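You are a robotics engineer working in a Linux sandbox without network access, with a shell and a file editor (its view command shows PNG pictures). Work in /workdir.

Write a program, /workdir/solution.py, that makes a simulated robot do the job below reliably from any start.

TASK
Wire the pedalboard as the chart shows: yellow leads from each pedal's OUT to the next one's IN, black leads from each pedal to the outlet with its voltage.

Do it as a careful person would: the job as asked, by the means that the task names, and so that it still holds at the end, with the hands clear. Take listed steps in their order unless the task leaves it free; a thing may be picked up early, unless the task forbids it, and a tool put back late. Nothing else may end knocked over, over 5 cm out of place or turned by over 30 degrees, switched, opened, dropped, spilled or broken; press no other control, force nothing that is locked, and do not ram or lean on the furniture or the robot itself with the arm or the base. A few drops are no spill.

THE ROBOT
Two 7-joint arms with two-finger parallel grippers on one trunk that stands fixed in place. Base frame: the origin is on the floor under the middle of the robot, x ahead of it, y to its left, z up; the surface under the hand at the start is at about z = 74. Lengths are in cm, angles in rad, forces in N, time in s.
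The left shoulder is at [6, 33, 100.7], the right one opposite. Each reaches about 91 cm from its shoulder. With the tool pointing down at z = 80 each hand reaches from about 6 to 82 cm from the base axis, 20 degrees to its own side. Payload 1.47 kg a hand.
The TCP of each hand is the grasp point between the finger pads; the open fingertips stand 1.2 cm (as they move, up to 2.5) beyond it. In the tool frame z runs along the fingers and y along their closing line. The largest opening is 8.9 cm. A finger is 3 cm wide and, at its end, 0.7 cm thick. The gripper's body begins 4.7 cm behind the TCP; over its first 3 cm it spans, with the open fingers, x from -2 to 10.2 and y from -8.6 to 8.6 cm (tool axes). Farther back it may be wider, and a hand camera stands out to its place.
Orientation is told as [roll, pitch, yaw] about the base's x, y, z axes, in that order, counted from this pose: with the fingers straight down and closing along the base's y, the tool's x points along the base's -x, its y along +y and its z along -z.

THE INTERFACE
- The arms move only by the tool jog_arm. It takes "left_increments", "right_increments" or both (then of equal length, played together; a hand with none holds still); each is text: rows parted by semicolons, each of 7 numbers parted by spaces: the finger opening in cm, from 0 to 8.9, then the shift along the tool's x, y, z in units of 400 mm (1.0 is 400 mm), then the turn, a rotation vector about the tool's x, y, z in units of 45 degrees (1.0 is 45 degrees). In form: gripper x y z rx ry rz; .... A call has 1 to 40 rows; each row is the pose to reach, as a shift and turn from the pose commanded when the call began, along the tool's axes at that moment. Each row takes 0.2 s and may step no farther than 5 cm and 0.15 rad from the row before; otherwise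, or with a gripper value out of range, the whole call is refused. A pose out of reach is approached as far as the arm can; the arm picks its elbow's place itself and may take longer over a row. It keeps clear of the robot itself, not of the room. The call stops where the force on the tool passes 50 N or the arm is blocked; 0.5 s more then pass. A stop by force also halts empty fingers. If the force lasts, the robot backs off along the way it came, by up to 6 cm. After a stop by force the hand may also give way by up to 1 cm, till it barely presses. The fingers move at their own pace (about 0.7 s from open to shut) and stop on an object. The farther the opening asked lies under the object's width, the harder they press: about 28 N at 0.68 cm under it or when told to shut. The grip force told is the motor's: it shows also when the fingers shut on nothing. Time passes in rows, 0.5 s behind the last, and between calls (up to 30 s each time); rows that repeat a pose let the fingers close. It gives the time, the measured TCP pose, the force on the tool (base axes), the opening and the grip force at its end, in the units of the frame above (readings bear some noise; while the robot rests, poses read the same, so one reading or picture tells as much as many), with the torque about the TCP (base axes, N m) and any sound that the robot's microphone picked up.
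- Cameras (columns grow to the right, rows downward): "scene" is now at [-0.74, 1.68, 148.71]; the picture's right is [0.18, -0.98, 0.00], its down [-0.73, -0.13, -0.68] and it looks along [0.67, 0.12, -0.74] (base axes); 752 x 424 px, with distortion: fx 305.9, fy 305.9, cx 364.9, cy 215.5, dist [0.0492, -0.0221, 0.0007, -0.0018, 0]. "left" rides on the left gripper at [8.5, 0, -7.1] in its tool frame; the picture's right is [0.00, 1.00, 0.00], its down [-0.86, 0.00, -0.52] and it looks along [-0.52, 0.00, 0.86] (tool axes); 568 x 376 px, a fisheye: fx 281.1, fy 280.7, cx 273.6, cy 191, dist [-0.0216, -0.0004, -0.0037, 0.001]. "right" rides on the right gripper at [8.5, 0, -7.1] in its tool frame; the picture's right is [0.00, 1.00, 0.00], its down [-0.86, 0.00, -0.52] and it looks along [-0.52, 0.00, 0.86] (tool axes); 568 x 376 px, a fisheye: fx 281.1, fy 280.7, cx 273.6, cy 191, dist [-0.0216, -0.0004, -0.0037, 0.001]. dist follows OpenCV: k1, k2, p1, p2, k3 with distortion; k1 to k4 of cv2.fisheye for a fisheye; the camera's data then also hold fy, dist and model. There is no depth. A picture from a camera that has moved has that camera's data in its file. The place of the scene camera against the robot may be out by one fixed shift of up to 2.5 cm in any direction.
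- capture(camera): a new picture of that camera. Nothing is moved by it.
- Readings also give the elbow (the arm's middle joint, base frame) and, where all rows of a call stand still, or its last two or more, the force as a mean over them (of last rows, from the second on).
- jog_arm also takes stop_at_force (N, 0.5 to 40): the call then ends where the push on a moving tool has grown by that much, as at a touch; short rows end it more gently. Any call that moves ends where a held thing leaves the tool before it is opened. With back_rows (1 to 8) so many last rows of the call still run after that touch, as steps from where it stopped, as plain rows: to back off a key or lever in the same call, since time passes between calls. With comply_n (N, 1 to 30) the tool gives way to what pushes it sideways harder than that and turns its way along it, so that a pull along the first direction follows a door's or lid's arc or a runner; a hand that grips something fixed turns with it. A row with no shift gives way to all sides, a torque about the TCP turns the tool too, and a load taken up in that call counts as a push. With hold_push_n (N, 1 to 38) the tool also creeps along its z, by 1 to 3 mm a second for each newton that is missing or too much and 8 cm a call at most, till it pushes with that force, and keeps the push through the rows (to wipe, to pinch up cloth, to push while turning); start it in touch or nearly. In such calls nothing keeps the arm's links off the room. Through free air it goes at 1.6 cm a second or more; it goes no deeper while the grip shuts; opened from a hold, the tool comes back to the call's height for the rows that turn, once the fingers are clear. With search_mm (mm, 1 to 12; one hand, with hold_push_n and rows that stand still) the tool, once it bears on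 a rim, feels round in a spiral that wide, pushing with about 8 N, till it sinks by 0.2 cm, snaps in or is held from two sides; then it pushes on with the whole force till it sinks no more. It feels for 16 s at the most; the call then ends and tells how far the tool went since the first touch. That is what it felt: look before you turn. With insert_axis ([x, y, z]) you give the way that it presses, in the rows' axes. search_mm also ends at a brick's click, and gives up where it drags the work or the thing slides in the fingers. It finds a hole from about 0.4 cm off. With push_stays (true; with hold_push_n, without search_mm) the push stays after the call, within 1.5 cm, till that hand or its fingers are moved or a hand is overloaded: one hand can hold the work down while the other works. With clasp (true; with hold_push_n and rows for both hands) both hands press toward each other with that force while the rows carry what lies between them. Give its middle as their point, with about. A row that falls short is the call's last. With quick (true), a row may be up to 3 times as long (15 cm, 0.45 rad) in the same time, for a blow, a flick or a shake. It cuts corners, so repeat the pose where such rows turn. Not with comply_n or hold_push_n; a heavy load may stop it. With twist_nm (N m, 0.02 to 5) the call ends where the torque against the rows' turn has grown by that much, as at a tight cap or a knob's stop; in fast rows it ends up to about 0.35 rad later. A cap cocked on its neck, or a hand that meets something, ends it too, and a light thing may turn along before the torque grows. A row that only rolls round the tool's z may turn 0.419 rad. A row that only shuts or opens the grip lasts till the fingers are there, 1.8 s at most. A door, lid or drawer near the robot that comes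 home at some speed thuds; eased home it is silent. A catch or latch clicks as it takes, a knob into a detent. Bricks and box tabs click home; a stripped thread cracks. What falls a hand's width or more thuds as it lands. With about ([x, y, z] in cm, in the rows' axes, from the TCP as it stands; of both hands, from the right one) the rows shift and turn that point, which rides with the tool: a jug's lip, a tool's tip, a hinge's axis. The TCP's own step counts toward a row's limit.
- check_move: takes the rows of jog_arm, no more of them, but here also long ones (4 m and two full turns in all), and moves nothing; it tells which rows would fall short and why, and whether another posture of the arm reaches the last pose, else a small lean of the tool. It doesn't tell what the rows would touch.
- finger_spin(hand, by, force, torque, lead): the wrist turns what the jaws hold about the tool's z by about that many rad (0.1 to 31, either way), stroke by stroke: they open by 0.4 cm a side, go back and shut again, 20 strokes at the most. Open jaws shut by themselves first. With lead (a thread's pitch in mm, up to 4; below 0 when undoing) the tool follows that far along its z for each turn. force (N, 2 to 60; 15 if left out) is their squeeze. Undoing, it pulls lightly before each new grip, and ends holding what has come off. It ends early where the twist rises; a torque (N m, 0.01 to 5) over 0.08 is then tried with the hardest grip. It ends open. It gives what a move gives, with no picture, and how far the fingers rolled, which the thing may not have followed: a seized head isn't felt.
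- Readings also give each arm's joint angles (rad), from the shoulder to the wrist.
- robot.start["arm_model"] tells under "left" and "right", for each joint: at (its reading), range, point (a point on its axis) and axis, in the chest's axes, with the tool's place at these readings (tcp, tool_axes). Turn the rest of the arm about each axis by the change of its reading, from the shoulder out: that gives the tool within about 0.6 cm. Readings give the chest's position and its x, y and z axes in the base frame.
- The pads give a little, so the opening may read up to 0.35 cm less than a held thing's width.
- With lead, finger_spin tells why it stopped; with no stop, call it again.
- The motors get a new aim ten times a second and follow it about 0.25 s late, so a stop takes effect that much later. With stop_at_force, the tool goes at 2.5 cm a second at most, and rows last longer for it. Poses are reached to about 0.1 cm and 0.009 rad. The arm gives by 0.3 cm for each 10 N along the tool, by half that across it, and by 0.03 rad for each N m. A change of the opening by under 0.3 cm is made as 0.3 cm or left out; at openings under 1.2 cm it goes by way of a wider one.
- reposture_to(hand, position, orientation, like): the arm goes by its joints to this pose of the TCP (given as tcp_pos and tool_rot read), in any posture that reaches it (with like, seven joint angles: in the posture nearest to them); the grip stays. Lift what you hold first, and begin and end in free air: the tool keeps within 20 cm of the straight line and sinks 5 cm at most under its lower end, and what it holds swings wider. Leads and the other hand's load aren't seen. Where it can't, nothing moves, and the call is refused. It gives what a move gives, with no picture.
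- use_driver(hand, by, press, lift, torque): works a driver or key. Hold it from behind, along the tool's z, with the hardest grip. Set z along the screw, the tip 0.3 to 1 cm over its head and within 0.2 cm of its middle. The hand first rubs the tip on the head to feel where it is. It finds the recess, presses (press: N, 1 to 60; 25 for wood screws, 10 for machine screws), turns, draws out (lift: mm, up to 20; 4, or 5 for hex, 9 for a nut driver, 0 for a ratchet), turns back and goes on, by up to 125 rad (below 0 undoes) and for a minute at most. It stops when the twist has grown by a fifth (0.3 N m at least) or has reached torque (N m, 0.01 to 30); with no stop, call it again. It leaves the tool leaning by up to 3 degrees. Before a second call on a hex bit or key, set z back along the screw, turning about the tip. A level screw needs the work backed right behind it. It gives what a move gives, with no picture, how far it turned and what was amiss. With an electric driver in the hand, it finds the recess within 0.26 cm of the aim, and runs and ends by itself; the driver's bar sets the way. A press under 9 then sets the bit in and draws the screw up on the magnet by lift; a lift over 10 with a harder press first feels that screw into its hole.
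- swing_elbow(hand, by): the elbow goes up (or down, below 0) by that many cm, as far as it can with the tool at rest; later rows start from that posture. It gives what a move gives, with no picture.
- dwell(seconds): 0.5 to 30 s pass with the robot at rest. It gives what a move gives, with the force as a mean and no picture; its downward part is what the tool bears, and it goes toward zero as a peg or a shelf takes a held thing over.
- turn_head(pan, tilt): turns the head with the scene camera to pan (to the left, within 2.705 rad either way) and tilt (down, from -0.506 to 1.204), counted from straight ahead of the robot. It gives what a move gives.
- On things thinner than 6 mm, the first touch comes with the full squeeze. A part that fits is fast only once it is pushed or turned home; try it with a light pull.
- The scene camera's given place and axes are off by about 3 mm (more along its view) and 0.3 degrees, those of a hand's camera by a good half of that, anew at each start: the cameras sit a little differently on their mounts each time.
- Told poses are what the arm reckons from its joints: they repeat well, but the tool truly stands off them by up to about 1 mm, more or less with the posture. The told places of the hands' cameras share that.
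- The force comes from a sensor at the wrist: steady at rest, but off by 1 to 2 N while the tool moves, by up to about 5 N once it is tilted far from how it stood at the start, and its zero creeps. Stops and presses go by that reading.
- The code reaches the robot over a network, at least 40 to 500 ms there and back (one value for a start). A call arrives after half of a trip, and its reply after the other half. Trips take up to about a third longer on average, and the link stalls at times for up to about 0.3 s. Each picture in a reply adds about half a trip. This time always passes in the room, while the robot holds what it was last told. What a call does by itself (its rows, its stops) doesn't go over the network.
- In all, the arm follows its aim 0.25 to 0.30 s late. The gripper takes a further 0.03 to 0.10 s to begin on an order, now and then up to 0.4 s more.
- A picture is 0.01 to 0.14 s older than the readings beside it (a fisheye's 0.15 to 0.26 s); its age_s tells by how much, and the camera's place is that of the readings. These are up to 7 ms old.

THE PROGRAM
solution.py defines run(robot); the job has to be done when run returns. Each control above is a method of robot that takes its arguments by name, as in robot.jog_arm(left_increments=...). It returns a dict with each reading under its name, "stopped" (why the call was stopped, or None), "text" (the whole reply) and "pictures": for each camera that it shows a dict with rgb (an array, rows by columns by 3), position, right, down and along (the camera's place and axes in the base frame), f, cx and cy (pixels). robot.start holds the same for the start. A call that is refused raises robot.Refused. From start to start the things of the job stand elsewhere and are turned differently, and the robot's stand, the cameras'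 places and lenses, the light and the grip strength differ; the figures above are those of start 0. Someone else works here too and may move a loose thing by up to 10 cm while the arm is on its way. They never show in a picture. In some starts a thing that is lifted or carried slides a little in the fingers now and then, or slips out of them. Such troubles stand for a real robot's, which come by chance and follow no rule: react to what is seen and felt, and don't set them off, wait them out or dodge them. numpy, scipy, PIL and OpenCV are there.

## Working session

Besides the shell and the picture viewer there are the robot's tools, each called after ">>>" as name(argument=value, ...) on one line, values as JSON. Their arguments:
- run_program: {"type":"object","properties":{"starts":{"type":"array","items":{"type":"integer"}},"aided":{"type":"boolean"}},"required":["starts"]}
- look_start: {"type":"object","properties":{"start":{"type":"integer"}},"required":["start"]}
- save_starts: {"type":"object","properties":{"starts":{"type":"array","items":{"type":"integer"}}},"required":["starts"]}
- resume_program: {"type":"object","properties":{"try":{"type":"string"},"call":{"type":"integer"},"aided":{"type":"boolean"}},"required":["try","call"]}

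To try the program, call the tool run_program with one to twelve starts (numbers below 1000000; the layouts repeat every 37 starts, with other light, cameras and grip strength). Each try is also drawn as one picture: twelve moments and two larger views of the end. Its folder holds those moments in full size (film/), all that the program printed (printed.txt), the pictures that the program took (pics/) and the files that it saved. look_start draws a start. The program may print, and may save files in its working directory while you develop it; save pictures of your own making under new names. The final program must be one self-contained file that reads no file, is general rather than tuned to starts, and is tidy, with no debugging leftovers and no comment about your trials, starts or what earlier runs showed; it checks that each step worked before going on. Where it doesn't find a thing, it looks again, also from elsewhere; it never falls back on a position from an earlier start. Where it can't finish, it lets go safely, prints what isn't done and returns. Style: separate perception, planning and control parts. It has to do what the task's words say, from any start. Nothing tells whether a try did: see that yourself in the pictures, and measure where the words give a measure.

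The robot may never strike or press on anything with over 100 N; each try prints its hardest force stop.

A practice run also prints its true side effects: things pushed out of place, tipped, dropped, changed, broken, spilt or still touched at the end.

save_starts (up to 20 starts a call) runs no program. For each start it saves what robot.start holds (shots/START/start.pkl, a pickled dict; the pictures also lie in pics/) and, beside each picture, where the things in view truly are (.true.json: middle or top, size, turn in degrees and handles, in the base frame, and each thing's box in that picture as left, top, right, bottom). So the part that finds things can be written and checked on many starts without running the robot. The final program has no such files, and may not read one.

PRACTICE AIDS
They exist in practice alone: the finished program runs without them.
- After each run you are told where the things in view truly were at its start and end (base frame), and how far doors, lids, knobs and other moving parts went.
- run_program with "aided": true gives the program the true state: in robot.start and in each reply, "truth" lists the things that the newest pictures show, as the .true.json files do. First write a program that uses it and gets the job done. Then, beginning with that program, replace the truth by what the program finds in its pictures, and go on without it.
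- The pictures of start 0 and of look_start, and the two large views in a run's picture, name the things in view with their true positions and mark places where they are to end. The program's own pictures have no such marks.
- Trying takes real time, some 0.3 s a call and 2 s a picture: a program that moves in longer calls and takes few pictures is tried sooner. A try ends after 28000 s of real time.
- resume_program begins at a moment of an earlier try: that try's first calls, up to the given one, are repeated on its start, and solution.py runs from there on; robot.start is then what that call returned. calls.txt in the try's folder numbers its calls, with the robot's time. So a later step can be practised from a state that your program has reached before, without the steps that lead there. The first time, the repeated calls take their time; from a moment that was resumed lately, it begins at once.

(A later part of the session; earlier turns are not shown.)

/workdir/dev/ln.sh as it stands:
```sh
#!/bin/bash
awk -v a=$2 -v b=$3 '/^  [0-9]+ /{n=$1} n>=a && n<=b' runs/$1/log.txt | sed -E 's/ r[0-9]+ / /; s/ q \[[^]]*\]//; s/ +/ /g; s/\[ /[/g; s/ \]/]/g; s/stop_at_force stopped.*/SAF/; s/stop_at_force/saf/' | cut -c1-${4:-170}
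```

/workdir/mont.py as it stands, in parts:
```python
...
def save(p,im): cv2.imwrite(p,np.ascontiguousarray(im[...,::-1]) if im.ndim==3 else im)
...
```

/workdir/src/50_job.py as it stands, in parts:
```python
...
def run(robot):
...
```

View /workdir/v/a.png

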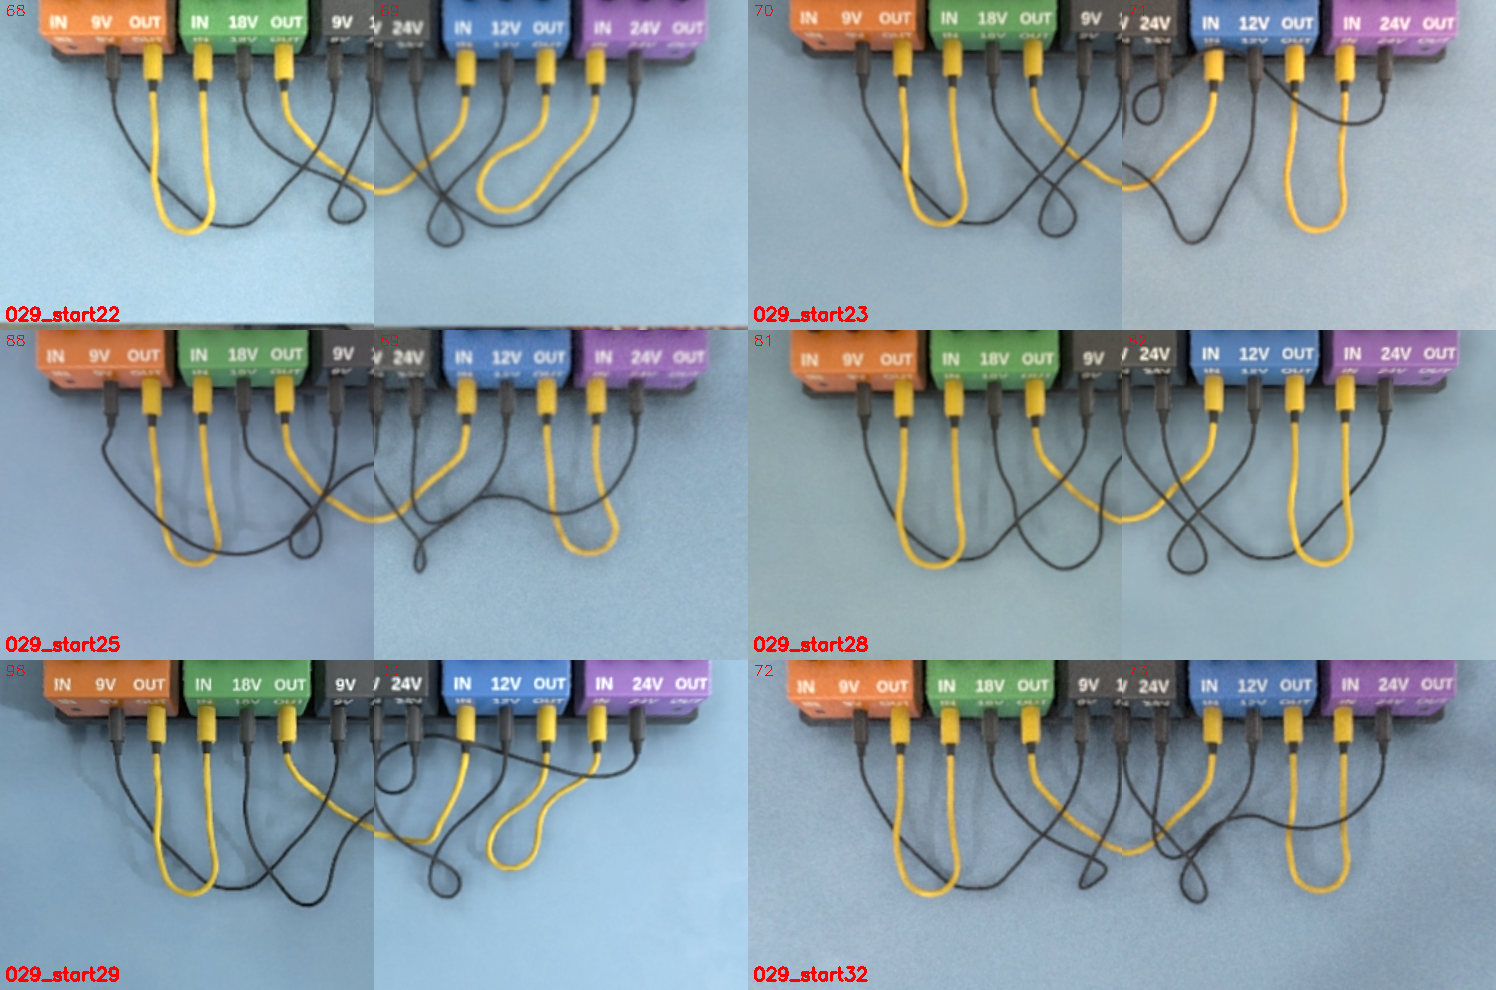

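```bash
cd /workdir; python -m dev.t_s 029_start27 11 12 13 14 15 16; cp v/a.png v/b.png; python -m dev.t_c -40,14 029s27:11 15 16 20 25 30 31 35
```

```text
(no output)
```

View /workdir/v/b.png

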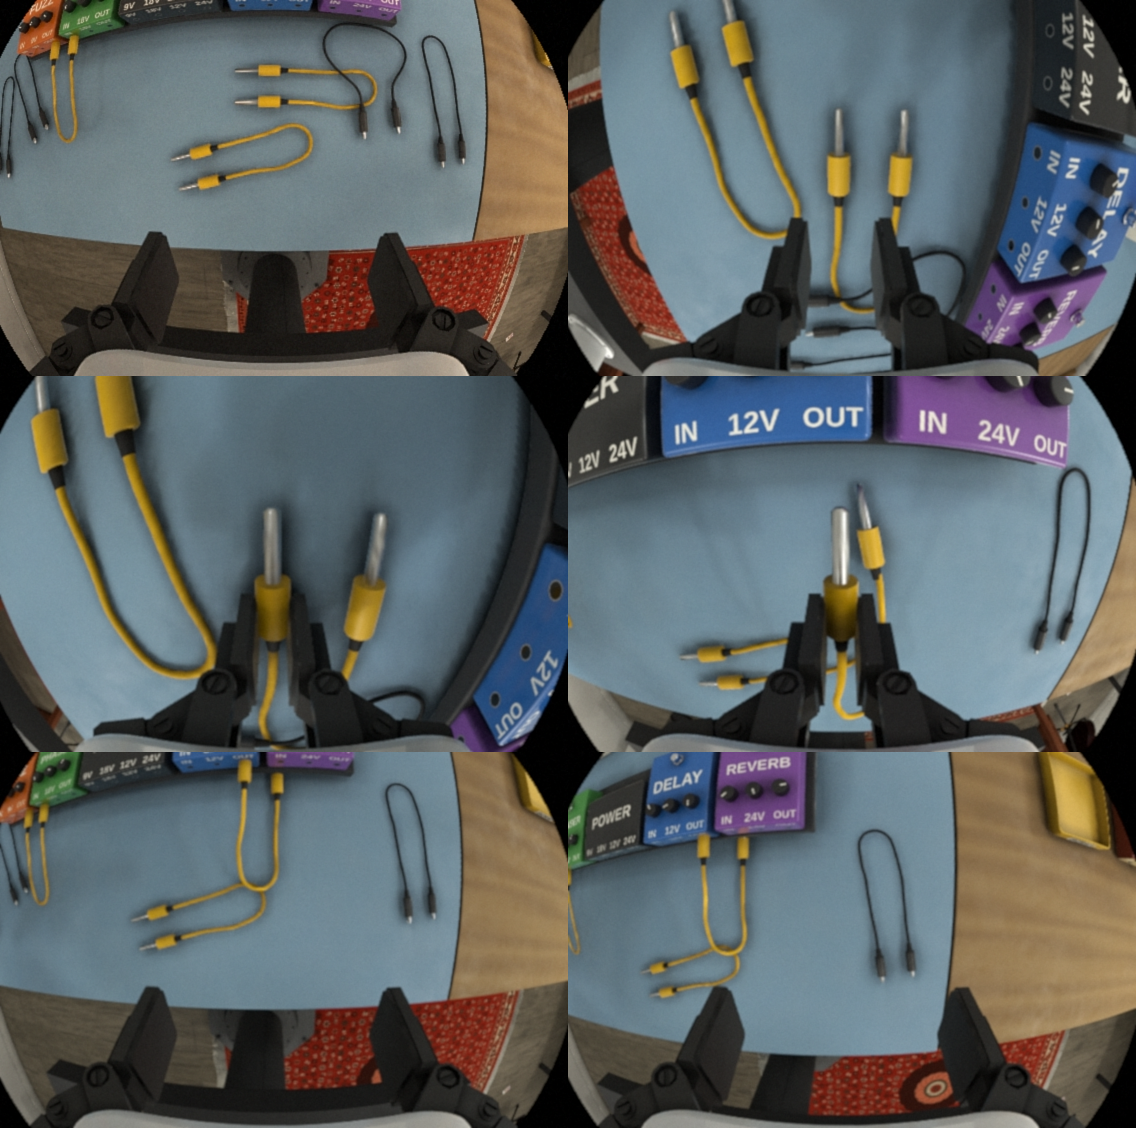

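View /workdir/v/a.png

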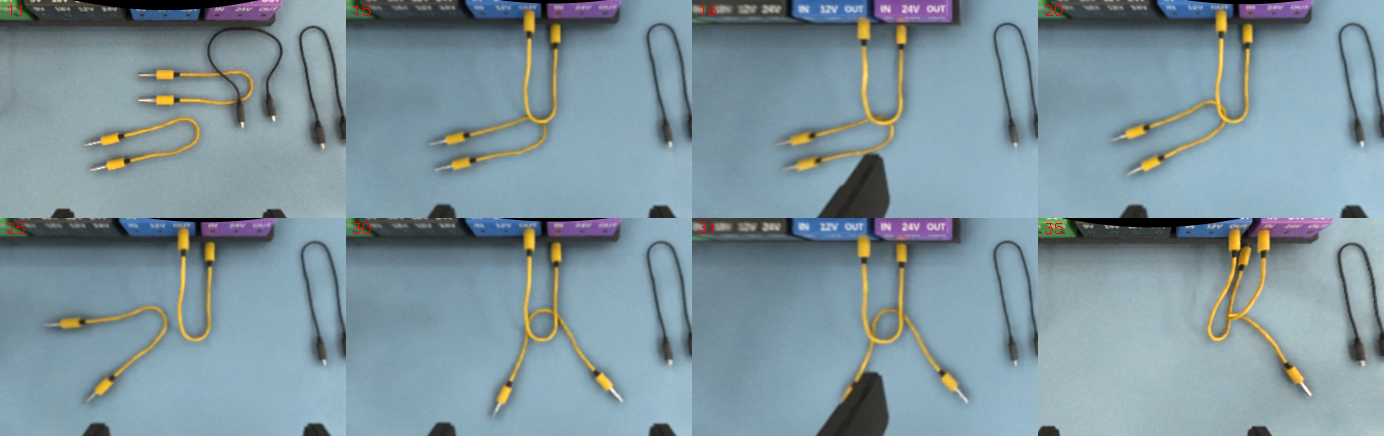

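```bash
cd /workdir; python -m dev.t_c -10,44 029s30:36 40 45 50 55 60 65 70 75 78 83 108 121 126 136 157; cp v/a.png v/b.png; python -m dev.t_s 029_start27 41 42; cp v/a.png v/c1.png; python -m dev.t_s 029_start29 16 17;  cp v/a.png v/c2.png; python -m dev.t_s 029_start30 26 27; python -c "
from PIL import Image
ims=[Image.open(f'/workdir/v/{n}.png') for n in ('c1','c2','a')]
o=Image.new('RGB',(ims[0].width,sum(i.height for i in ims)))
y=0
for i in ims: o.paste(i,(0,y)); y+=i.height
o.save('/workdir/v/c.png')"; dev/ln.sh 029_start30 297 303 400
```

```text
 298 l travel0 t535 [57.68 57.38 99.56] err [0. 0.04 0.06] h-0.06/-0.06 tilt0.330 F [0.3 0. -0.5] gap 8.84 
 [shot 41 call 299]
 MATES 35.50 expected 3 [([-12.8, 28.2], 2.6, 0.94, 17.6, -19.5), ([-22.1, 30.6], -3.1, 0.96, 6.8, 1.6), ([-11.4, 29.5], 2.9, 0.81, 15.9, -16.9)]
 300 l travel0 t538 [45.1 32.04 99.52] err [-0.03 -0.01 0.02] h-0.06/-0.06 tilt0.330 F [0.1 -0.3 -0.3] gap 8.84 
 [shot 42 call 301]
 MATES 23.50 expected 3 [([-22.0, 30.5], 3.1, 1.0, 13.9, -2.2), ([-12.7, 28.0], 2.5, 0.85, 10.6, -9.2), ([-11.3, 29.4], 2.8, 0.78, 25.3, -22.7)]
 302 l travel0 t542 [43.28 50.24 99.54] err [0.06 0.04 0.04] h-0.06/-0.06 tilt0.328 F [0.4 -0.1 -0.5] gap 8.84 
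 [shot 43 call 303]
 MATES 35.50 expected 3 [([-22.2, 30.6], 3.1, 0.99, 9.3, 0.9), ([-12.7, 28.1], 2.6, 0.88, 7.6, -8.6), ([-11.4, 29.4], 2.9, 0.77, 18.3, -19.1)]
 grasp None
TUG ('left', array([-17.34, 30.44]), array([-18.66, 6.69]), np.float64(-0.14103561865007652), np.float64(1.5104357136079503), np.float64(1.8351950158483175), 0.0, '')
```

View /workdir/v/b.png

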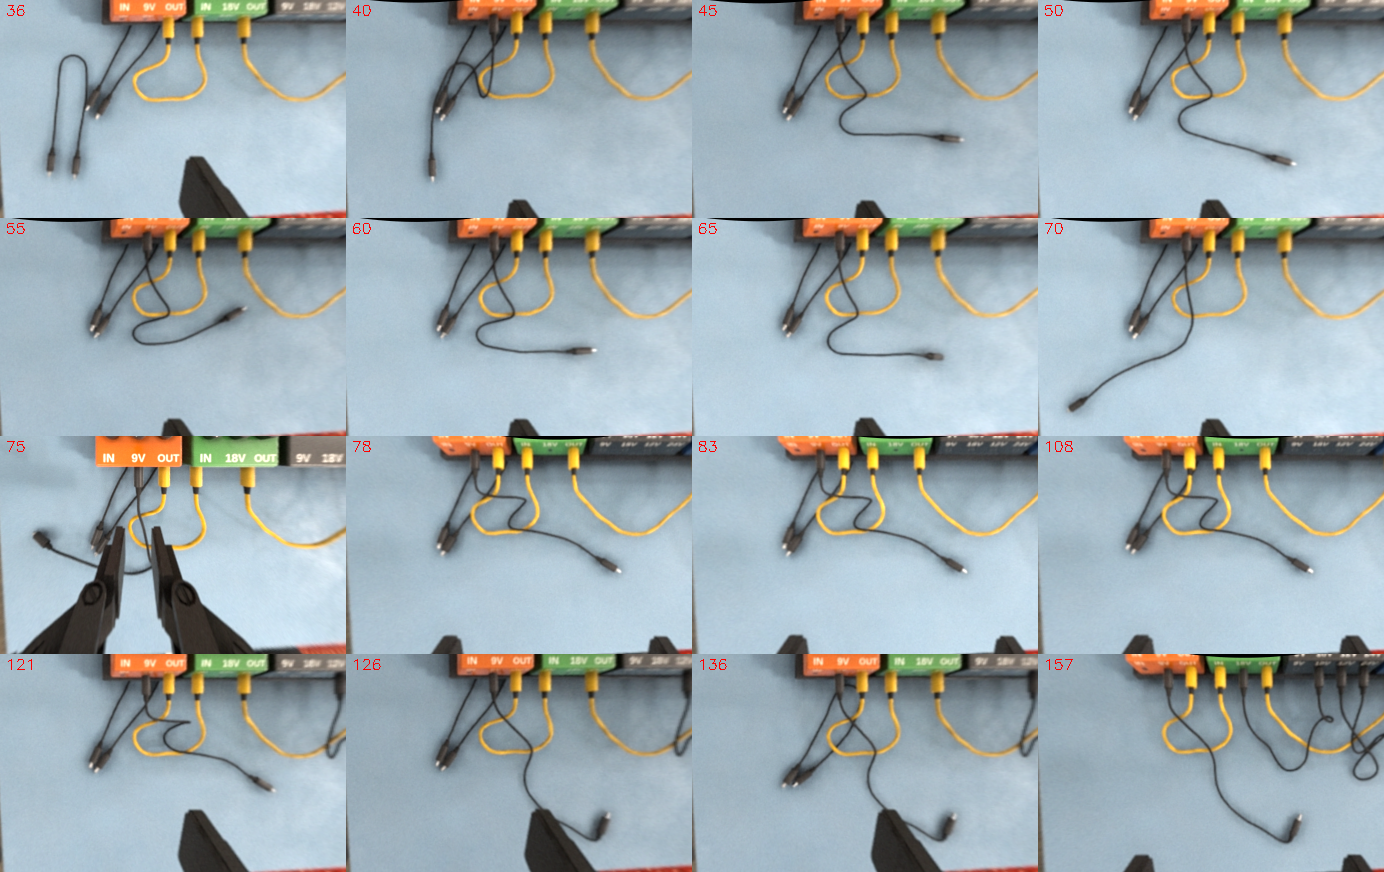

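View /workdir/v/c.png

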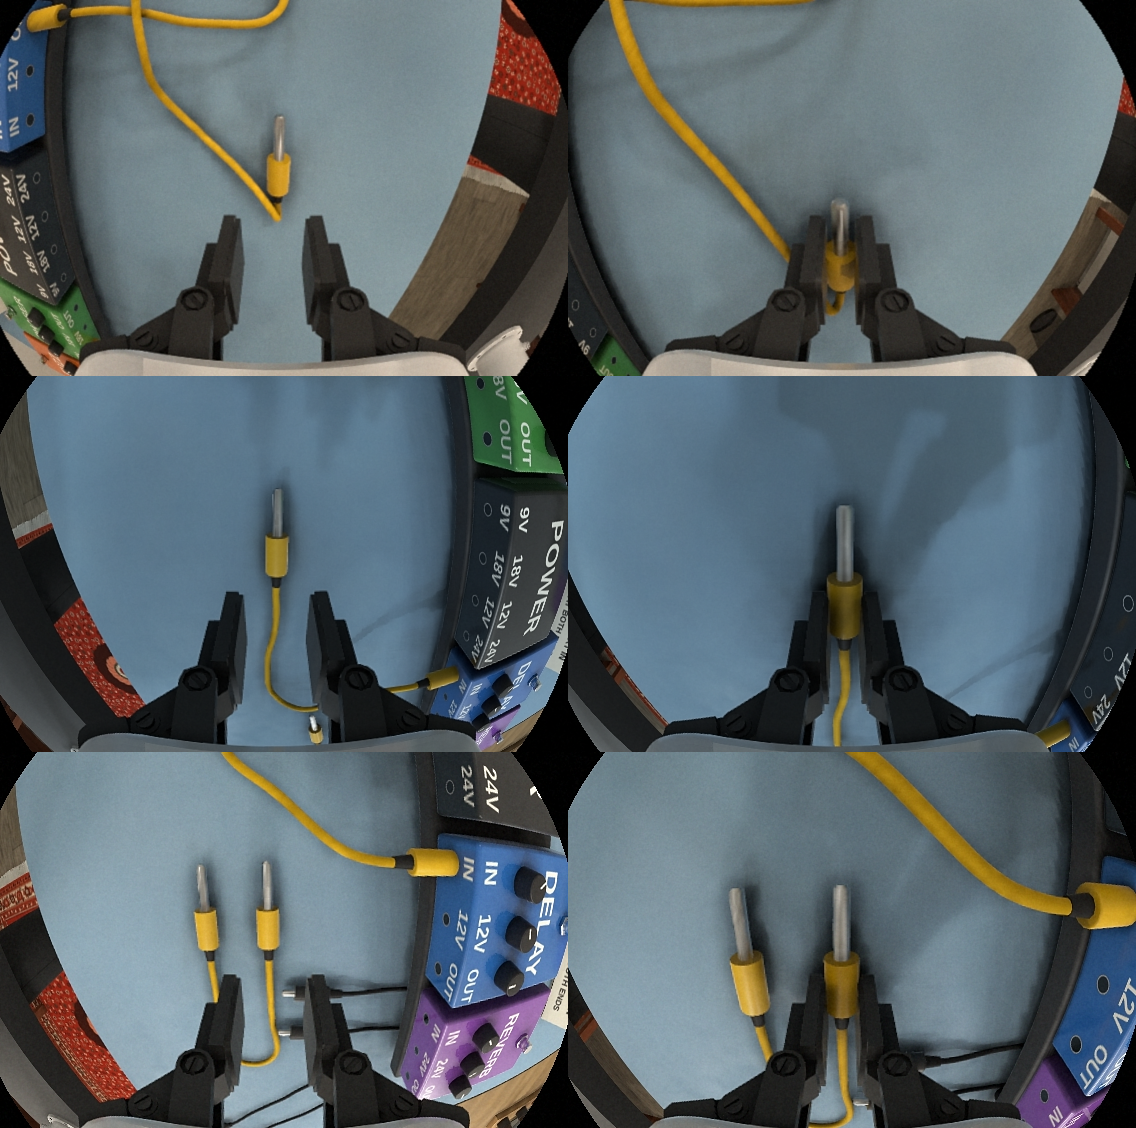

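```bash
cd /workdir; dev/ln.sh 029_start29 543 590 170 | grep -v -E "travel0|STEADY" | cut -c1-150
```

```text
 544 r jog3 t1143 [66.71 -22.56 86.46] err [-0.03 -0.03 0.05] h0.17/0.17 tilt0.101 F [-0.1 -0.6 0.5] gap 0.00 
 545 r jog5 t1144 [66.72 -22.58 84.08] err [-0.02 -0.05 -0.03] h0.17/0.17 tilt0.100 F [-0.2 -0.6 0.6] gap 0.00 saf 
 546 r jog10 t1147 [66.8 -22.56 83.57] err [0.06 -0.03 0.66] h0.17/0.17 tilt0.100 F [-0.2 -0.8 1.2] gap 0.00 SAF
 547 l jog1 t1148 [55.3 -1.04 84.48] err [-0.06 0.04 -0.16] h-0.07/-0.08 tilt0.100 F [-0.4 -0.9 -0.7] gap 1.20 
 548 l jog8 t1150 [55.37 -1.13 80.78] err [0.01 -0.05 -0.01] h-0.07/-0.08 tilt0.103 F [0.5 -0.7 0.1] gap 1.20 saf 
 549 l jog6 t1152 [56.23 -1.24 80.92] err [-0.33 -0.07 0.13] h-0.08/-0.08 tilt0.101 F [-0.3 -0.8 -0.1] gap 1.20 SAF
 550 r nudge3 t1154 [66.74 -22.59 83.62] err [1.19 0.03 3.05] h0.17/0.00 tilt0.133 F [1.4 -2. 34.4] gap 0.00 
 PUSH 0.72 [-0.8 -0.1 -0.2] 0.00 -0.00 1.20 other [-0.1 -0.8 0.6]
 551 l nudge2 t1155 [56.25 -1.26 80.91] err [-0.38 0.02 -0.] h-0.07/0.00 tilt0.099 F [-7. 0.3 4.1] gap 1.20 
 PUSH 0.70 [-7.5 1. 4.] -0.00 0.00 1.20 other [1.7 -2. 34.]
 552 l nudge2 t1156 [56.28 -1.27 80.94] err [-0.75 0.02 -0.15] h-0.08/0.00 tilt0.091 F [-13.5 1.8 5.1] gap 1.20 
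 PUSH 0.67 [-14. 2.5 5.] -0.01 -0.00 1.20 other [2.1 -1.9 33.8]
 553 l jog3 t1157 [56.28 -1.23 80.93] err [0. 0.04 -0.01] h-0.08/-0.08 tilt0.094 F [-0.7 -3. 1.2] gap 1.20 
 554 r jog3 t1159 [66.72 -22.6 83.62] err [-0.02 -0.01 0.] h0.17/0.17 tilt0.133 F [-0.1 -0.5 0.6] gap 0.00 
INSERT set() off [-0.68 -0.03 0.14] tilt -0.01 yaw -0.00
 555 l jog2 t1160 [55.56 -1.11 80.82] err [0.08 0.06 -0.11] h-0.07/-0.08 tilt0.091 F [0.1 -0.6 0.1] gap 1.20 
 556 l jog1 t1161 [55.33 -1.04 80.82] err [-0.03 0.04 0.03] h-0.08/-0.08 tilt0.099 F [0.4 -0.6 0.1] gap 1.20 saf 
 557 l jog7 t1163 [56.25 -1.24 80.91] err [-0.31 -0.07 0.12] h-0.08/-0.08 tilt0.101 F [0.1 -1.2 -0.2] gap 1.20 SAF
 558 l jog3 t1181 [56.26 -1.37 80.9] err [0.01 -0.13 -0.01] h-0.08/-0.08 tilt0.101 F [-1.3 -2.8 -1.6] gap 1.20 hold_push_n,search_mm,insert_axis,about
 559 r nudge3 t1182 [66.64 -22.62 83.65] err [1.17 0.04 3.03] h0.17/0.00 tilt0.168 F [1.1 -1.9 34.5] gap 0.00 
 PUSH 0.68 [-1.7 -2.2 -1.7] 0.00 -0.01 1.20 other [-0.1 -0.7 0.6]
 560 l nudge2 t1183 [56.26 -1.35 80.91] err [-0.39 0.16 0.09] h-0.07/0.00 tilt0.099 F [-7.7 1.5 1.] gap 1.20 
 PUSH 0.69 [-8.1 2.1 0.9] -0.00 0.00 1.20 other [1.4 -2. 34.2]
 561 l nudge2 t1184 [56.3 -1.3 80.91] err [-0.75 0.17 0.05] h-0.08/0.00 tilt0.087 F [-16. 3.5 4.3] gap 1.20 
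 PUSH 0.65 [-16.4 4.1 4.2] -0.01 -0.00 1.20 other [2. -2. 33.7]
 562 l jog3 t1186 [56.3 -1.29 80.92] err [0. 0.01 0.01] h-0.08/-0.08 tilt0.085 F [0.3 -3.7 -3.] gap 1.20 
 563 r jog3 t1187 [66.61 -22.64 83.66] err [-0.03 -0.02 0.01] h0.17/0.17 tilt0.171 F [-0.2 -0.7 0.5] gap 0.00 
INSERT set() off [-0.66 -0.09 0.13] tilt -0.02 yaw -0.01
 564 l jog2 t1188 [55.64 -1.1 81.07] err [0.14 0.13 0.15] h-0.07/-0.08 tilt0.086 F [0.2 -0.4 -0.2] gap 1.20 
 565 l jog1 t1189 [55.28 -1.13 80.78] err [-0.08 -0.05 -0.01] h-0.08/-0.08 tilt0.103 F [0.1 -0.4 0.2] gap 1.20 saf 
 566 l jog7 t1191 [56.08 -1.24 80.86] err [-0.48 -0.07 0.07] h-0.08/-0.08 tilt0.103 F [1.1 -1.9 1.2] gap 1.16 SAF
 567 l jog3 t1208 [56.29 -1.49 80.91] err [0.21 -0.25 0.05] h-0.07/-0.08 tilt0.079 F [-7. 2.2 -8.9] gap 1.16 hold_push_n,search_mm,insert_axis,about t
 568 r nudge3 t1210 [66.52 -22.62 83.7] err [1.16 0.08 3.04] h0.17/0.00 tilt0.206 F [0.9 -2. 34.7] gap 0.00 
 PUSH 0.65 [-7.1 2.6 -9.1] -0.02 0.01 1.16 other [-0.2 -0.8 0.4]
 569 l nudge2 t1211 [56.29 -1.38 80.88] err [-0.41 0.05 0.38] h-0.07/0.00 tilt0.087 F [-17. 7.5 -1.4] gap 1.16 
 PUSH 0.65 [-17.1 7.9 -1.6] -0.01 0.00 1.16 other [1.7 -2.1 34.1]
 570 l jog3 t1212 [56.3 -1.33 80.9] err [0.01 0.05 0.02] h-0.08/-0.07 tilt0.084 F [-6.2 3.2 -8.4] gap 1.20 
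 571 r jog3 t1214 [66.5 -22.61 83.7] err [-0.02 0.01 0.] h0.17/0.17 tilt0.206 F [0. -0.7 0.5] gap 0.00 
INSERT set() off [-0.66 -0.13 0.11] tilt -0.02 yaw 0.00
 572 l jog1 t1216 [56.89 -1.7 81.9] err [0.59 -0.37 1.] h-0.07/-0.08 tilt0.110 F [0.1 -0.5 0.3] gap 1.84 
 [shot 78 call 573]
BOARD [59.81 3.06 -7.49] -0.00
 574 l jog2 t1217 [56.6 -1.27 80.76] err [-0.07 -0.01 -0.04] h-0.08/-0.07 tilt0.099 F [-0.1 -0.4 0.2] gap 1.84 
 575 l jog1 t1218 [56.63 -1.26 80.79] err [0.03 0.01 0.03] h-0.08/-0.08 tilt0.099 F [-0.3 -0.6 0.6] gap 1.16 
 576 r nudge3 t1220 [66.44 -22.62 83.72] err [1.19 0.05 3.02] h0.17/0.00 tilt0.243 F [1.2 -2.9 34.5] gap 0.00 
 PUSH 0.64 [-0.2 -0.2 0.4] -0.00 -0.01 1.16 other [-0.1 -0.6 0.4]
 577 l nudge2 t1221 [56.64 -1.3 80.8] err [-0.39 -0. -0.01] h-0.08/0.00 tilt0.093 F [-5.8 1.2 2.3] gap 1.16 
 PUSH 0.62 [-5.7 1.6 2.1] -0.01 -0.00 1.16 other [1.5 -3. 34.]
 578 l nudge2 t1222 [56.65 -1.31 80.8] err [-0.78 -0.03 -0.1] h-0.07/0.00 tilt0.096 F [-12.7 3.4 4.3] gap 1.16 
 PUSH 0.61 [-12.6 3.8 4.1] -0.00 0.00 1.16 other [1.9 -2.9 33.5]
 579 l nudge2 t1223 [56.75 -1.31 80.84] err [-1.09 -0.13 -0.25] h-0.08/0.00 tilt0.085 F [-17.7 3.4 3.8] gap 1.16 
 PUSH 0.51 [-17.6 3.8 3.6] -0.02 -0.00 1.16 other [2.1 -2.9 33.4]
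 580 l nudge2 t1224 [56.82 -1.33 80.86] err [-1.43 -0.23 -0.39] h-0.08/0.00 tilt0.087 F [-23.9 3.6 4.4] gap 1.16 
 PUSH 0.44 [-23.8 4. 4.2] -0.01 -0.00 1.16 other [2.4 -3. 33.2]
 581 l nudge2 t1226 [56.93 -1.34 80.91] err [-1.72 -0.31 -0.53] h-0.08/0.00 tilt0.089 F [-27.4 4.1 3.8] gap 1.12 
 PUSH 0.33 [-27.3 4.5 3.6] -0.01 -0.00 1.12 other [2.5 -2.8 33.1]
 582 l nudge2 t1227 [57.57 -1.43 81.55] err [-1.49 -0.49 -0.06] h-0.08/0.00 tilt0.106 F [-26.6 3.7 9.4] gap 0.00 heard: snap
 PUSH -0.31 [-26.5 4.1 9.2] 0.01 -0.00 0.00 other [2.8 -2.7 32.8]
 583 l jog3 t1229 [57.56 -1.44 81.6] err [-0.01 -0.01 0.05] h-0.07/-0.08 tilt0.108 F [-3.5 0.4 0.6] gap 0.00 stopped in row 3 (left hand): the held th
 584 r jog3 t1230 [67.52 -22.61 86.76] err [1.08 0.01 3.04] h0.17/0.17 tilt0.277 F [-0.1 -0.9 0.3] gap 0.00 
INSERT {'snap'} off [0.29 -0.14 0.8] tilt 0.01 yaw 0.01
 585 l jog1 t1231 [57.56 -1.38 81.62] err [0. 0.06 0.02] h-0.07/-0.07 tilt0.107 F [-1. 0.5 0.3] gap 1.88 
 586 l jog2 t1233 [57.59 -1.4 86.42] err [0.03 -0.02 -0.08] h-0.07/-0.07 tilt0.108 F [0.5 -0.3 -0.4] gap 1.88 
 587 l jog4 t1234 [57.59 -1.34 93.05] err [0.03 0.04 0.05] h-0.07/-0.07 tilt0.107 F [0.3 -0.4 0.1] gap 8.88 
 588 r jog4 t1236 [67.54 -22.65 92.98] err [0.02 -0.04 -0.02] h0.17/0.17 tilt0.276 F [0.1 -0.7 0.3] gap 8.88 
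LINK ('REVERB 24V', 'POWER 24V') attempt 2 empty []
LINK ('PHASER 18V', 'POWER 18V') attempt 0 empty ['PHASER 18V', 'POWER 18V']
 [shot 79 call 591]
FIRST 2 [-4.77 36.88] -2.46 twin [-7.41 39.89] cost 7.91 ('left', 'PHASER 18V', np.float64(0.0), np.True_) [7.9, 9.9]
```

```bash
cd /workdir; dev/ln.sh 029_start28 309 350 170 | grep -v -E "travel0|STEADY" | cut -c1-150; cat dev/t_m.py; ls dev
```

```text
 309 l jog1 t637 [45.64 21.64 76.7] err [0.06 0.02 0.03] h-0.99/-0.99 tilt0.106 F [-0.4 -0.8 -0.4] gap 2.20 saf 
 310 l jog1 t638 [45.63 21.64 76.7] err [-0.01 0. 0.] h-0.99/-0.99 tilt0.106 F [-0.3 -0.7 -0.3] gap 1.16 
 [shot 44 call 311]
HOLD 1.16 [2.16 -0.05 2.34] [-0.02 0.01]
CARRY hoist False
 312 l jog40 t647 [53.68 13.04 84.54] err [-0.02 -0.03 -0.06] h-0.04/-0.05 tilt0.106 F [-0.5 -0.6 -0.8] gap 1.16 saf 
 313 l jog2 t649 [54.38 12.37 84.63] err [0.01 0.01 0.03] h0.02/0.03 tilt0.110 F [-0.4 -0.7 -0.7] gap 1.16 saf 
 [shot 45 call 314]
HOLD 1.16 [2.14 -0.05 2.34] [0. 0.02]
BOARD [60.38 7.87 2.92] -0.12
 316 r jog3 t654 [69.61 -6.37 86.36] err [-0.07 0.06 -0.05] h0.40/0.40 tilt0.101 F [0.9 0.3 0.2] gap 0.00 
 317 r jog5 t656 [69.69 -6.42 84.16] err [0.01 0.01 0.05] h0.39/0.40 tilt0.100 F [0.7 0.2 0.4] gap 0.00 saf 
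 318 r jog11 t659 [69.7 -6.41 83.54] err [0.02 0.02 0.63] h0.40/0.40 tilt0.098 F [0.4 0. 1.1] gap 0.00 SAF
 319 l jog1 t660 [56.24 12.37 84.63] err [-0.03 0.01 0.] h0.02/0.03 tilt0.108 F [-0.5 -0.7 -0.7] gap 1.16 
 320 l jog8 t662 [56.27 12.38 80.84] err [0. 0.02 0.01] h0.03/0.03 tilt0.108 F [-0.7 -0.7 -0.5] gap 1.16 saf 
 321 l jog6 t664 [57.06 12.4 80.91] err [-0.41 0. 0.08] h0.03/0.03 tilt0.099 F [-0.5 -0.9 -0.8] gap 1.16 SAF
 322 r nudge3 t666 [69.63 -6.43 83.57] err [1.14 0.24 3.03] h0.40/0.00 tilt0.138 F [6.6 -0.2 29.4] gap 0.00 
 PUSH 0.81 [0.2 -0.2 -0.3] -0.01 0.00 1.16 other [0.8 0.4 0.4]
 323 l nudge2 t667 [57.01 12.39 80.86] err [-0.45 -0.01 -0.04] h0.03/0.00 tilt0.103 F [-9.1 1.5 3.6] gap 1.16 
 PUSH 0.86 [-8.4 2.2 4.1] -0.00 -0.00 1.16 other [7. -0.1 29.2]
 324 l nudge2 t668 [57.05 12.39 80.9] err [-0.81 -0.14 -0.18] h0.02/0.00 tilt0.093 F [-16.1 1.5 4.7] gap 1.16 
 PUSH 0.82 [-15.4 2.2 5.2] -0.01 -0.01 1.16 other [7.4 0. 28.9]
 325 l jog3 t669 [57.05 12.36 80.91] err [0. -0.03 0.01] h0.02/0.02 tilt0.094 F [-1. 0.2 0.5] gap 1.16 
 326 r jog3 t670 [69.6 -6.45 83.57] err [-0.03 -0.02 0.] h0.40/0.40 tilt0.138 F [1. 0.3 0.6] gap 0.00 
INSERT set() off [-0.82 -0.05 0.08] tilt -0.01 yaw -0.01
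 327 l jog2 t672 [56.25 12.29 80.84] err [-0. -0.05 -0.07] h0.02/0.02 tilt0.094 F [-0.5 -0.7 -0.4] gap 1.16 
 328 l jog1 t672 [56.27 12.41 80.76] err [0. 0.05 -0.07] h0.02/0.03 tilt0.108 F [-0.7 -0.5 -0.6] gap 1.16 saf 
 329 l jog6 t675 [57.09 12.43 80.99] err [-0.38 0.03 0.16] h0.03/0.03 tilt0.108 F [-1.4 0. 1.8] gap 1.16 SAF
 330 l jog3 t692 [57.26 12.48 81.08] err [0.17 0.05 0.09] h0.03/0.03 tilt0.077 F [-4.8 0. -8.7] gap 1.16 hold_push_n,search_mm,insert_axis,about the l
 331 r nudge3 t693 [69.5 -6.49 83.63] err [1.11 0.22 3.06] h0.40/0.00 tilt0.176 F [5.9 -0.4 29.6] gap 0.00 
 PUSH 0.60 [-4.1 0.5 -8.1] -0.03 -0.00 1.16 other [0.7 0.1 0.3]
 332 l nudge2 t694 [57.23 12.46 81.03] err [-0.43 -0.06 0.32] h0.02/0.00 tilt0.093 F [-19.3 3.2 -0.4] gap 1.16 
 PUSH 0.63 [-18.6 3.7 0.2] -0.01 -0.00 1.16 other [7. 0. 28.9]
 333 l nudge2 t696 [57.21 12.46 81.] err [-0.84 -0.26 0.28] h0.03/0.00 tilt0.096 F [-25.8 1.5 1.9] gap 1.16 
 PUSH 0.65 [-25.1 2. 2.5] -0.01 -0.00 1.16 other [7.4 0.1 28.6]
 334 l jog3 t697 [57.21 12.47 81.] err [0. 0.01 0.] h0.02/0.03 tilt0.096 F [-4.6 -0.4 -10.6] gap 1.16 
 335 r jog3 t698 [69.48 -6.49 83.63] err [-0.02 0. 0.] h0.39/0.40 tilt0.176 F [0.7 0.1 0.4] gap 0.00 
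INSERT set() off [-0.66 0.06 0.17] tilt -0.01 yaw -0.00
 336 l jog2 t700 [57.13 12.44 81.01] err [0.72 -0.01 0.01] h0.03/0.02 tilt0.108 F [9.3 -2.3 -18.5] gap 1.16 
 337 l jog2 t701 [56.09 12.28 81.61] err [-0.18 -0.08 0.78] h0.03/0.03 tilt0.119 F [-0.8 -0.3 -0.4] gap 1.16 saf 
 338 l jog4 t703 [55.06 12.2 85.55] err [-0.03 -0.05 -0.06] h0.03/0.03 tilt0.117 F [-0.6 -0.7 -0.6] gap 1.16 
 339 r jog1 t705 [69.42 -6.53 86.46] err [-0.06 -0.04 -0.04] h0.39/0.39 tilt0.178 F [0.5 0.2 0.1] gap 0.00 
 340 r jog4 t706 [69.5 -6.39 92.93] err [0.02 0.1 -0.07] h0.40/0.39 tilt0.173 F [0.8 0.1 -0.1] gap 8.88 
SETDOWN [-12.9 8.05]
 342 l jog21 t714 [46.24 15.51 84.99] err [0.07 0.04 -0.01] h0.02/0.03 tilt0.110 F [-0.7 -0.6 -0.7] gap 1.16 saf 
 343 l jog3 t716 [46.19 15.51 78.79] err [-0.05 0. -0.01] h0.03/0.02 tilt0.107 F [-0.7 -0.7 -0.6] gap 1.16 
 344 l jog4 t717 [46.29 15.53 76.84] err [0.05 0.02 0.04] h0.03/0.02 tilt0.105 F [-0.8 -0.4 -0.4] gap 1.16 saf 
 345 l jog1 t719 [46.29 15.54 76.85] err [0. 0.01 0.01] h0.03/0.03 tilt0.106 F [-0.8 -0.7 -0.5] gap 1.88 
 346 l jog3 t720 [46.22 15.52 86.54] err [-0.07 -0.02 0.04] h0.03/0.03 tilt0.110 F [-0.8 -0.7 -0.5] gap 1.84 
 347 l jog4 t722 [46.24 15.57 93.01] err [-0.05 0.03 0.01] h0.03/0.03 tilt0.110 F [-0.8 -0.6 -0.6] gap 8.88 
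 [shot 46 call 349]
from dev.util import *
import re
def board_at(d,i):
    b=None
    for l in open(f'/workdir/runs/{d}/log.txt'):
        m=re.match(r'\s*\[shot (\d+)',l)
        if m and int(m[1])>i: break
        if l.startswith('BOARD ['): x,y,h=map(float,l[7:l.index("]")].split()); b=Board(x,y,h/100)
    return b
def flat(d,i,u0=-28,u1=4,v0=0,v1=46,sc=10):
    v=shot(d,i); b=board_at(d,i)
    U,V=np.meshgrid(np.arange(u1,u0,-1/sc),np.arange(v1,v0,-1/sc),indexing='ij')
    im=np.clip(v.sample(b.point(U,V,0.55))*1.25,0,255).astype(np.uint8).copy()
    cv2.putText(im,str(i),(5,15),0,0.5,(255,0,0),1); return im
if __name__=='__main__':
    d=sys.argv[1]; v0,v1=map(float,sys.argv[2].split(',')); idx=[int(i) for i in sys.argv[3:]]
    save('v/a.png',mont([flat(d,i,v0=v0,v1=v1) for i in idx],3))
base.py
cam.py
e1.py
e10.py
e11.py
e12.py
e13.py
e14.py
e15.py
e2.py
e3.py
e4.py
e5.py
e6.py
e7.py
e8.py
e9.py
fit.py
hl.py
hl.sh
hl_util.py
hooks.py
lint.py
ln.sh
rays_patch.txt
rough.py
t_b48.py
t_boards.py
t_c.py
t_con.py
t_e.py
t_e2.py
t_e3.py
t_end.py
t_ev.py
t_f2.py
t_f4.py
t_first.py
t_fit.py
t_fit2.py
t_g.py
t_held.py
t_hook.py
t_lay.py
t_lift.py
t_m.py
t_mm.py
t_ord.py
t_p.py
t_plan.py
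t_plug.py
t_q.py
t_reg.py
t_ri.py
t_s.py
t_sock.py
t_tug.py
t_u.py
t_x.py
util.py
vshots.py
```

```bash
cd /workdir; cat dev/t_lay.py; time python -m dev.t_lay; python -c "
from PIL import Image; print(Image.open('/workdir/v/a.png').size)"
```

```text
from dev.util import *
class SV(View):
    def project(self,points):
        q=(points-self.position)@self.rotation; m=q[...,:2]/q[...,2:]; r2=(m**2).sum(-1,keepdims=True)
        return m*(1+self.dist[0]*r2+self.dist[1]*np.minimum(r2,2)**2)*self.focal+self.centre
ims=[];L={}
for s in range(37):
    st=pickle.load(open(f'shots/{s}/start.pkl','rb')); v=SV(st['pictures']['scene'],None,None,8)
    th=truth(s); pl=[np.array(t['centre']) for t in th if t['name']=='patch plug']
    r,g,bl=cv2.split(v.rgb); Y=cv2.GaussianBlur(np.clip((r+g)/2-bl,0,100),(0,0),1)
    sh=box_corners(np.arange(-3,3.1,.3),np.arange(-3,3.1,.3),(0,))
    sc=v.sample((np.array(pl)[None]+sh[:,None]),Y).sum(1); d=sh[sc.argmax()]; v.position=v.position-d
    b=spot_board([v]); 
    if b is None: print(s,'none'); continue
    U,V=np.meshgrid(np.arange(14,-32,-1/2.6),np.arange(50,-48,-1/2.6),indexing='ij')
    im=np.clip(v.sample(b.point(U,V,0.5))*1.2,0,255).astype(np.uint8).copy()
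    for vv in (19.2,15.2,8.8,-8.8,-15.2,-19.2): cv2.line(im,(int((50-vv)*2.6),int(14*2.6)),(int((50-vv)*2.6),int((30 if abs(vv)>10 else 22)*2.6)),(255,0,0),1)
    cv2.putText(im,str(s),(3,14),0,0.5,(255,0,0),2); ims.append(im)
    L[s]=(b,sorted([tuple(np.round(b.local(p))) for p in pl],key=lambda p:-p[1]))
    print(s,round(b.x),[(int(a),int(c)) for a,c in L[s][1]])
save('v/a.png',mont(ims,6))
0 66 [(-13, 16), (-16, 15), (-13, -1), (-16, -3), (-2, -19), (-6, -20)]
1 60 [(-24, 14), (-20, 13), (-19, 2), (-22, 0), (-12, -17), (-15, -19)]
2 none
3 61 [(-5, 33), (-9, 32), (-11, -1), (-7, -3), (-13, -16), (-16, -18)]
4 57 [(-21, 31), (-18, 29), (-8, 15), (-4, 15), (-10, -21), (-14, -22)]
5 62 [(-14, 31), (-18, 30), (-7, 14), (-3, 13), (-18, -15), (-15, -17)]
6 none
7 68 [(-19, 25), (-22, 23), (-7, -9), (-3, -10), (-10, -22), (-13, -25)]
8 63 [(-17, 25), (-13, 23), (-6, 17), (-2, 17), (-22, -14), (-18, -14)]
9 none
10 66 [(-17, 17), (-14, 15), (-8, 5), (-4, 5), (-10, -14), (-6, -14)]
11 72 [(-20, 30), (-16, 28), (-15, -9), (-11, -11), (-7, -21), (-3, -22)]
12 56 [(-20, 28), (-16, 27), (-9, 8), (-6, 6), (-6, -15), (-9, -16)]
13 none
14 60 [(-15, 22), (-11, 21), (-8, -1), (-4, -1), (-12, -14), (-15, -16)]
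15 58 [(-22, 25), (-18, 25), (-14, 4), (-18, 3), (-5, -4), (-1, -5)]
16 52 [(-7, 19), (-3, 19), (-10, 6), (-6, 5), (-15, -17), (-11, -18)]
17 56 [(-12, 22), (-8, 22), (-17, 6), (-21, 5), (-16, -18), (-20, -19)]
18 62 [(-19, 20), (-15, 18), (-8, 3), (-4, 2), (-8, -22), (-12, -23)]
19 57 [(-18, 31), (-14, 30), (-6, -8), (-2, -8), (-13, -17), (-9, -18)]
20 69 [(-21, 24), (-17, 24), (-7, 2), (-3, 1), (-9, -10), (-5, -10)]
21 52 [(-16, 28), (-13, 26), (-10, 3), (-14, 1), (-9, -14), (-12, -16)]
22 58 [(-14, 28), (-17, 26), (-14, 4), (-18, 3), (-4, -16), (-7, -17)]
23 60 [(-16, 21), (-20, 20), (-17, 6), (-13, 5), (-4, -12), (-8, -14)]
24 49 [(-14, 18), (-10, 17), (-12, -4), (-16, -6), (-7, -21), (-11, -22)]
25 65 [(-19, 29), (-16, 27), (-7, 0), (-3, 0), (-24, -14), (-21, -15)]
26 52 [(-14, 17), (-18, 15), (-16, 2), (-20, 1), (-17, -14), (-13, -15)]
27 65 [(-23, 19), (-19, 19), (-15, -4), (-18, -5), (-8, -12), (-4, -12)]
28 58 [(-4, 24), (-7, 22), (-9, 5), (-5, 4), (-20, -20), (-16, -22)]
29 60 [(-20, 29), (-16, 29), (-8, 4), (-11, 2), (-10, -20), (-6, -20)]
30 64 [(-17, 13), (-13, 13), (-17, 2), (-21, 1), (-10, -14), (-6, -14)]
31 54 [(-9, 19), (-6, 17), (-8, 6), (-4, 5), (-4, -4), (-8, -5)]
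32 60 [(-5, 25), (-8, 22), (-14, 2), (-10, 1), (-13, -20), (-17, -21)]
33 54 [(-23, 22), (-19, 22), (-16, 0), (-13, -2), (-13, -14), (-17, -15)]
34 66 [(-9, 16), (-12, 14), (-6, -6), (-9, -7), (-7, -18), (-3, -18)]
35 62 [(-16, 19), (-12, 19), (-4, 2), (-8, 0), (-8, -21), (-4, -21)]
36 64 [(-13, 23), (-9, 23), (-2, 2), (-6, 1), (-7, -8), (-4, -11)]
(1530, 720)
real	0m3.738s
user	0m3.391s
sys	0m0.175s
```

View /workdir/v/a.png

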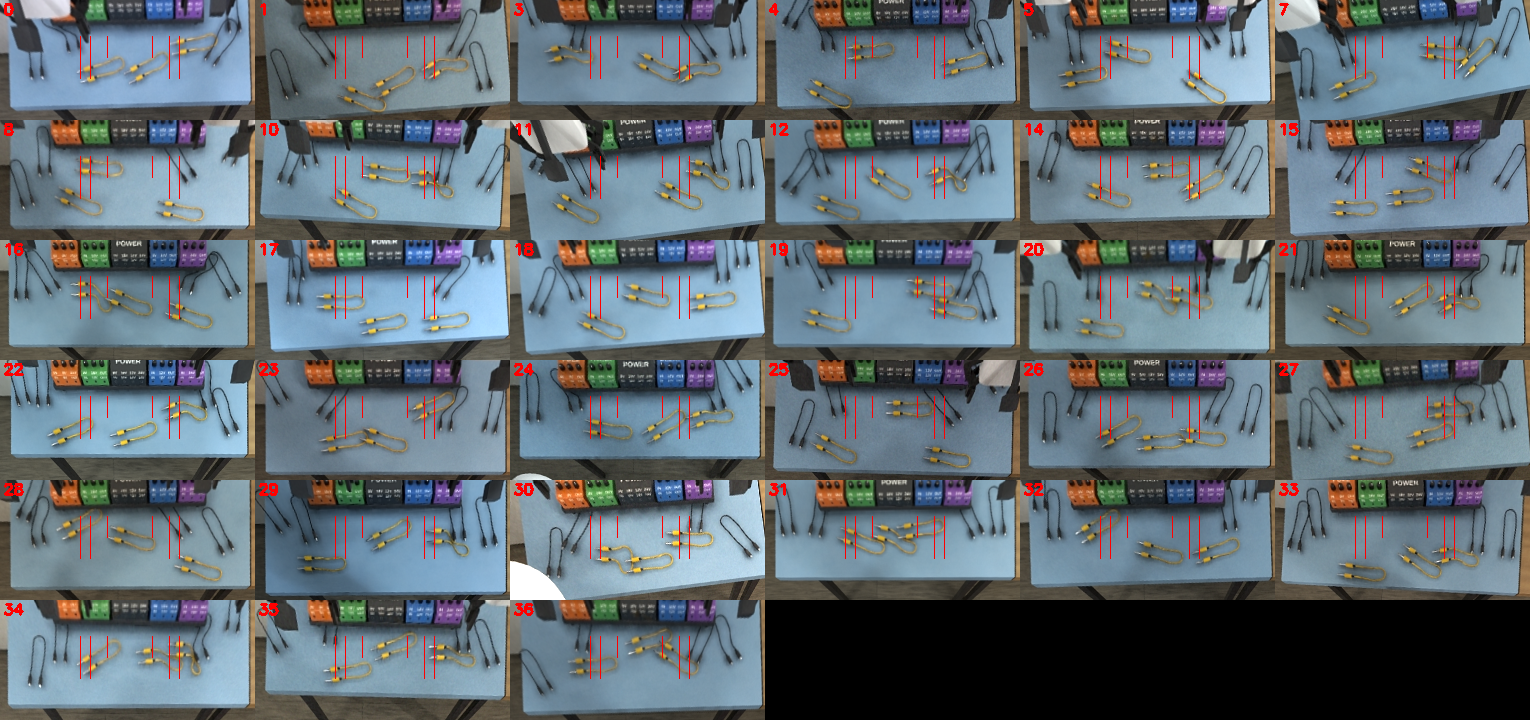

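```bash
cd /workdir; cat > dev/t_stat.py <<'E'
import subprocess,glob,re,collections,os
rows=collections.defaultdict(list)
for d in sorted(glob.glob('runs/02[4-9]_start*')):
    d=os.path.basename(d)
    out=subprocess.run(['python','dev/hl.py',d],capture_output=True,text=True).stdout
    for blk in out.split('== ')[1:]:
        ls=blk.strip().split('\n'); name=ls[0]; at=ls[1:]
        k=next((i for i,l in enumerate(at) if re.search(r' F\d',l) and 'SNAP' in l),None)
        if k is None: continue
        kind='patch' if 'OUT' in name else 'power'
        n=len(at)-k-1; done='SNAP' in at[-1] and n>0
        rows[kind,'hoist' in at[k], name if kind=='patch' else ''].append((n if done else -n,d[1:3]+'s'+d[9:]))
for k,v in sorted(rows.items()):
    print(k,len(v),'first-time',sum(n==1 for n,_ in v),[x for x in v if x[0]!=1])
E
python dev/t_stat.py
```

```text
('patch', False, 'DELAY OUT, REVERB IN') 19 first-time 13 [(3, '26s51'), (4, '27s20'), (3, '28s31'), (4, '29s27'), (9, '29s29'), (2, '29s32')]
('patch', False, 'FUZZ OUT, PHASER IN') 18 first-time 17 [(5, '28s34')]
('patch', False, 'PHASER OUT, DELAY IN') 18 first-time 13 [(2, '27s79'), (2, '27s88'), (2, '28s34'), (2, '29s25'), (4, '29s29')]
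('patch', True, 'DELAY OUT, REVERB IN') 1 first-time 0 [(2, '29s23')]
('patch', True, 'FUZZ OUT, PHASER IN') 2 first-time 0 [(2, '29s28'), (2, '29s32')]
('patch', True, 'PHASER OUT, DELAY IN') 1 first-time 1 []
('power', False, '') 24 first-time 19 [(3, '26s49'), (2, '27s20'), (2, '27s88'), (2, '28s34'), (-15, '29s30')]
('power', True, '') 54 first-time 47 [(8, '26s48'), (9, '27s79'), (2, '27s85'), (4, '28s34'), (2, '29s25'), (7, '29s25'), (2, '29s28')]
```

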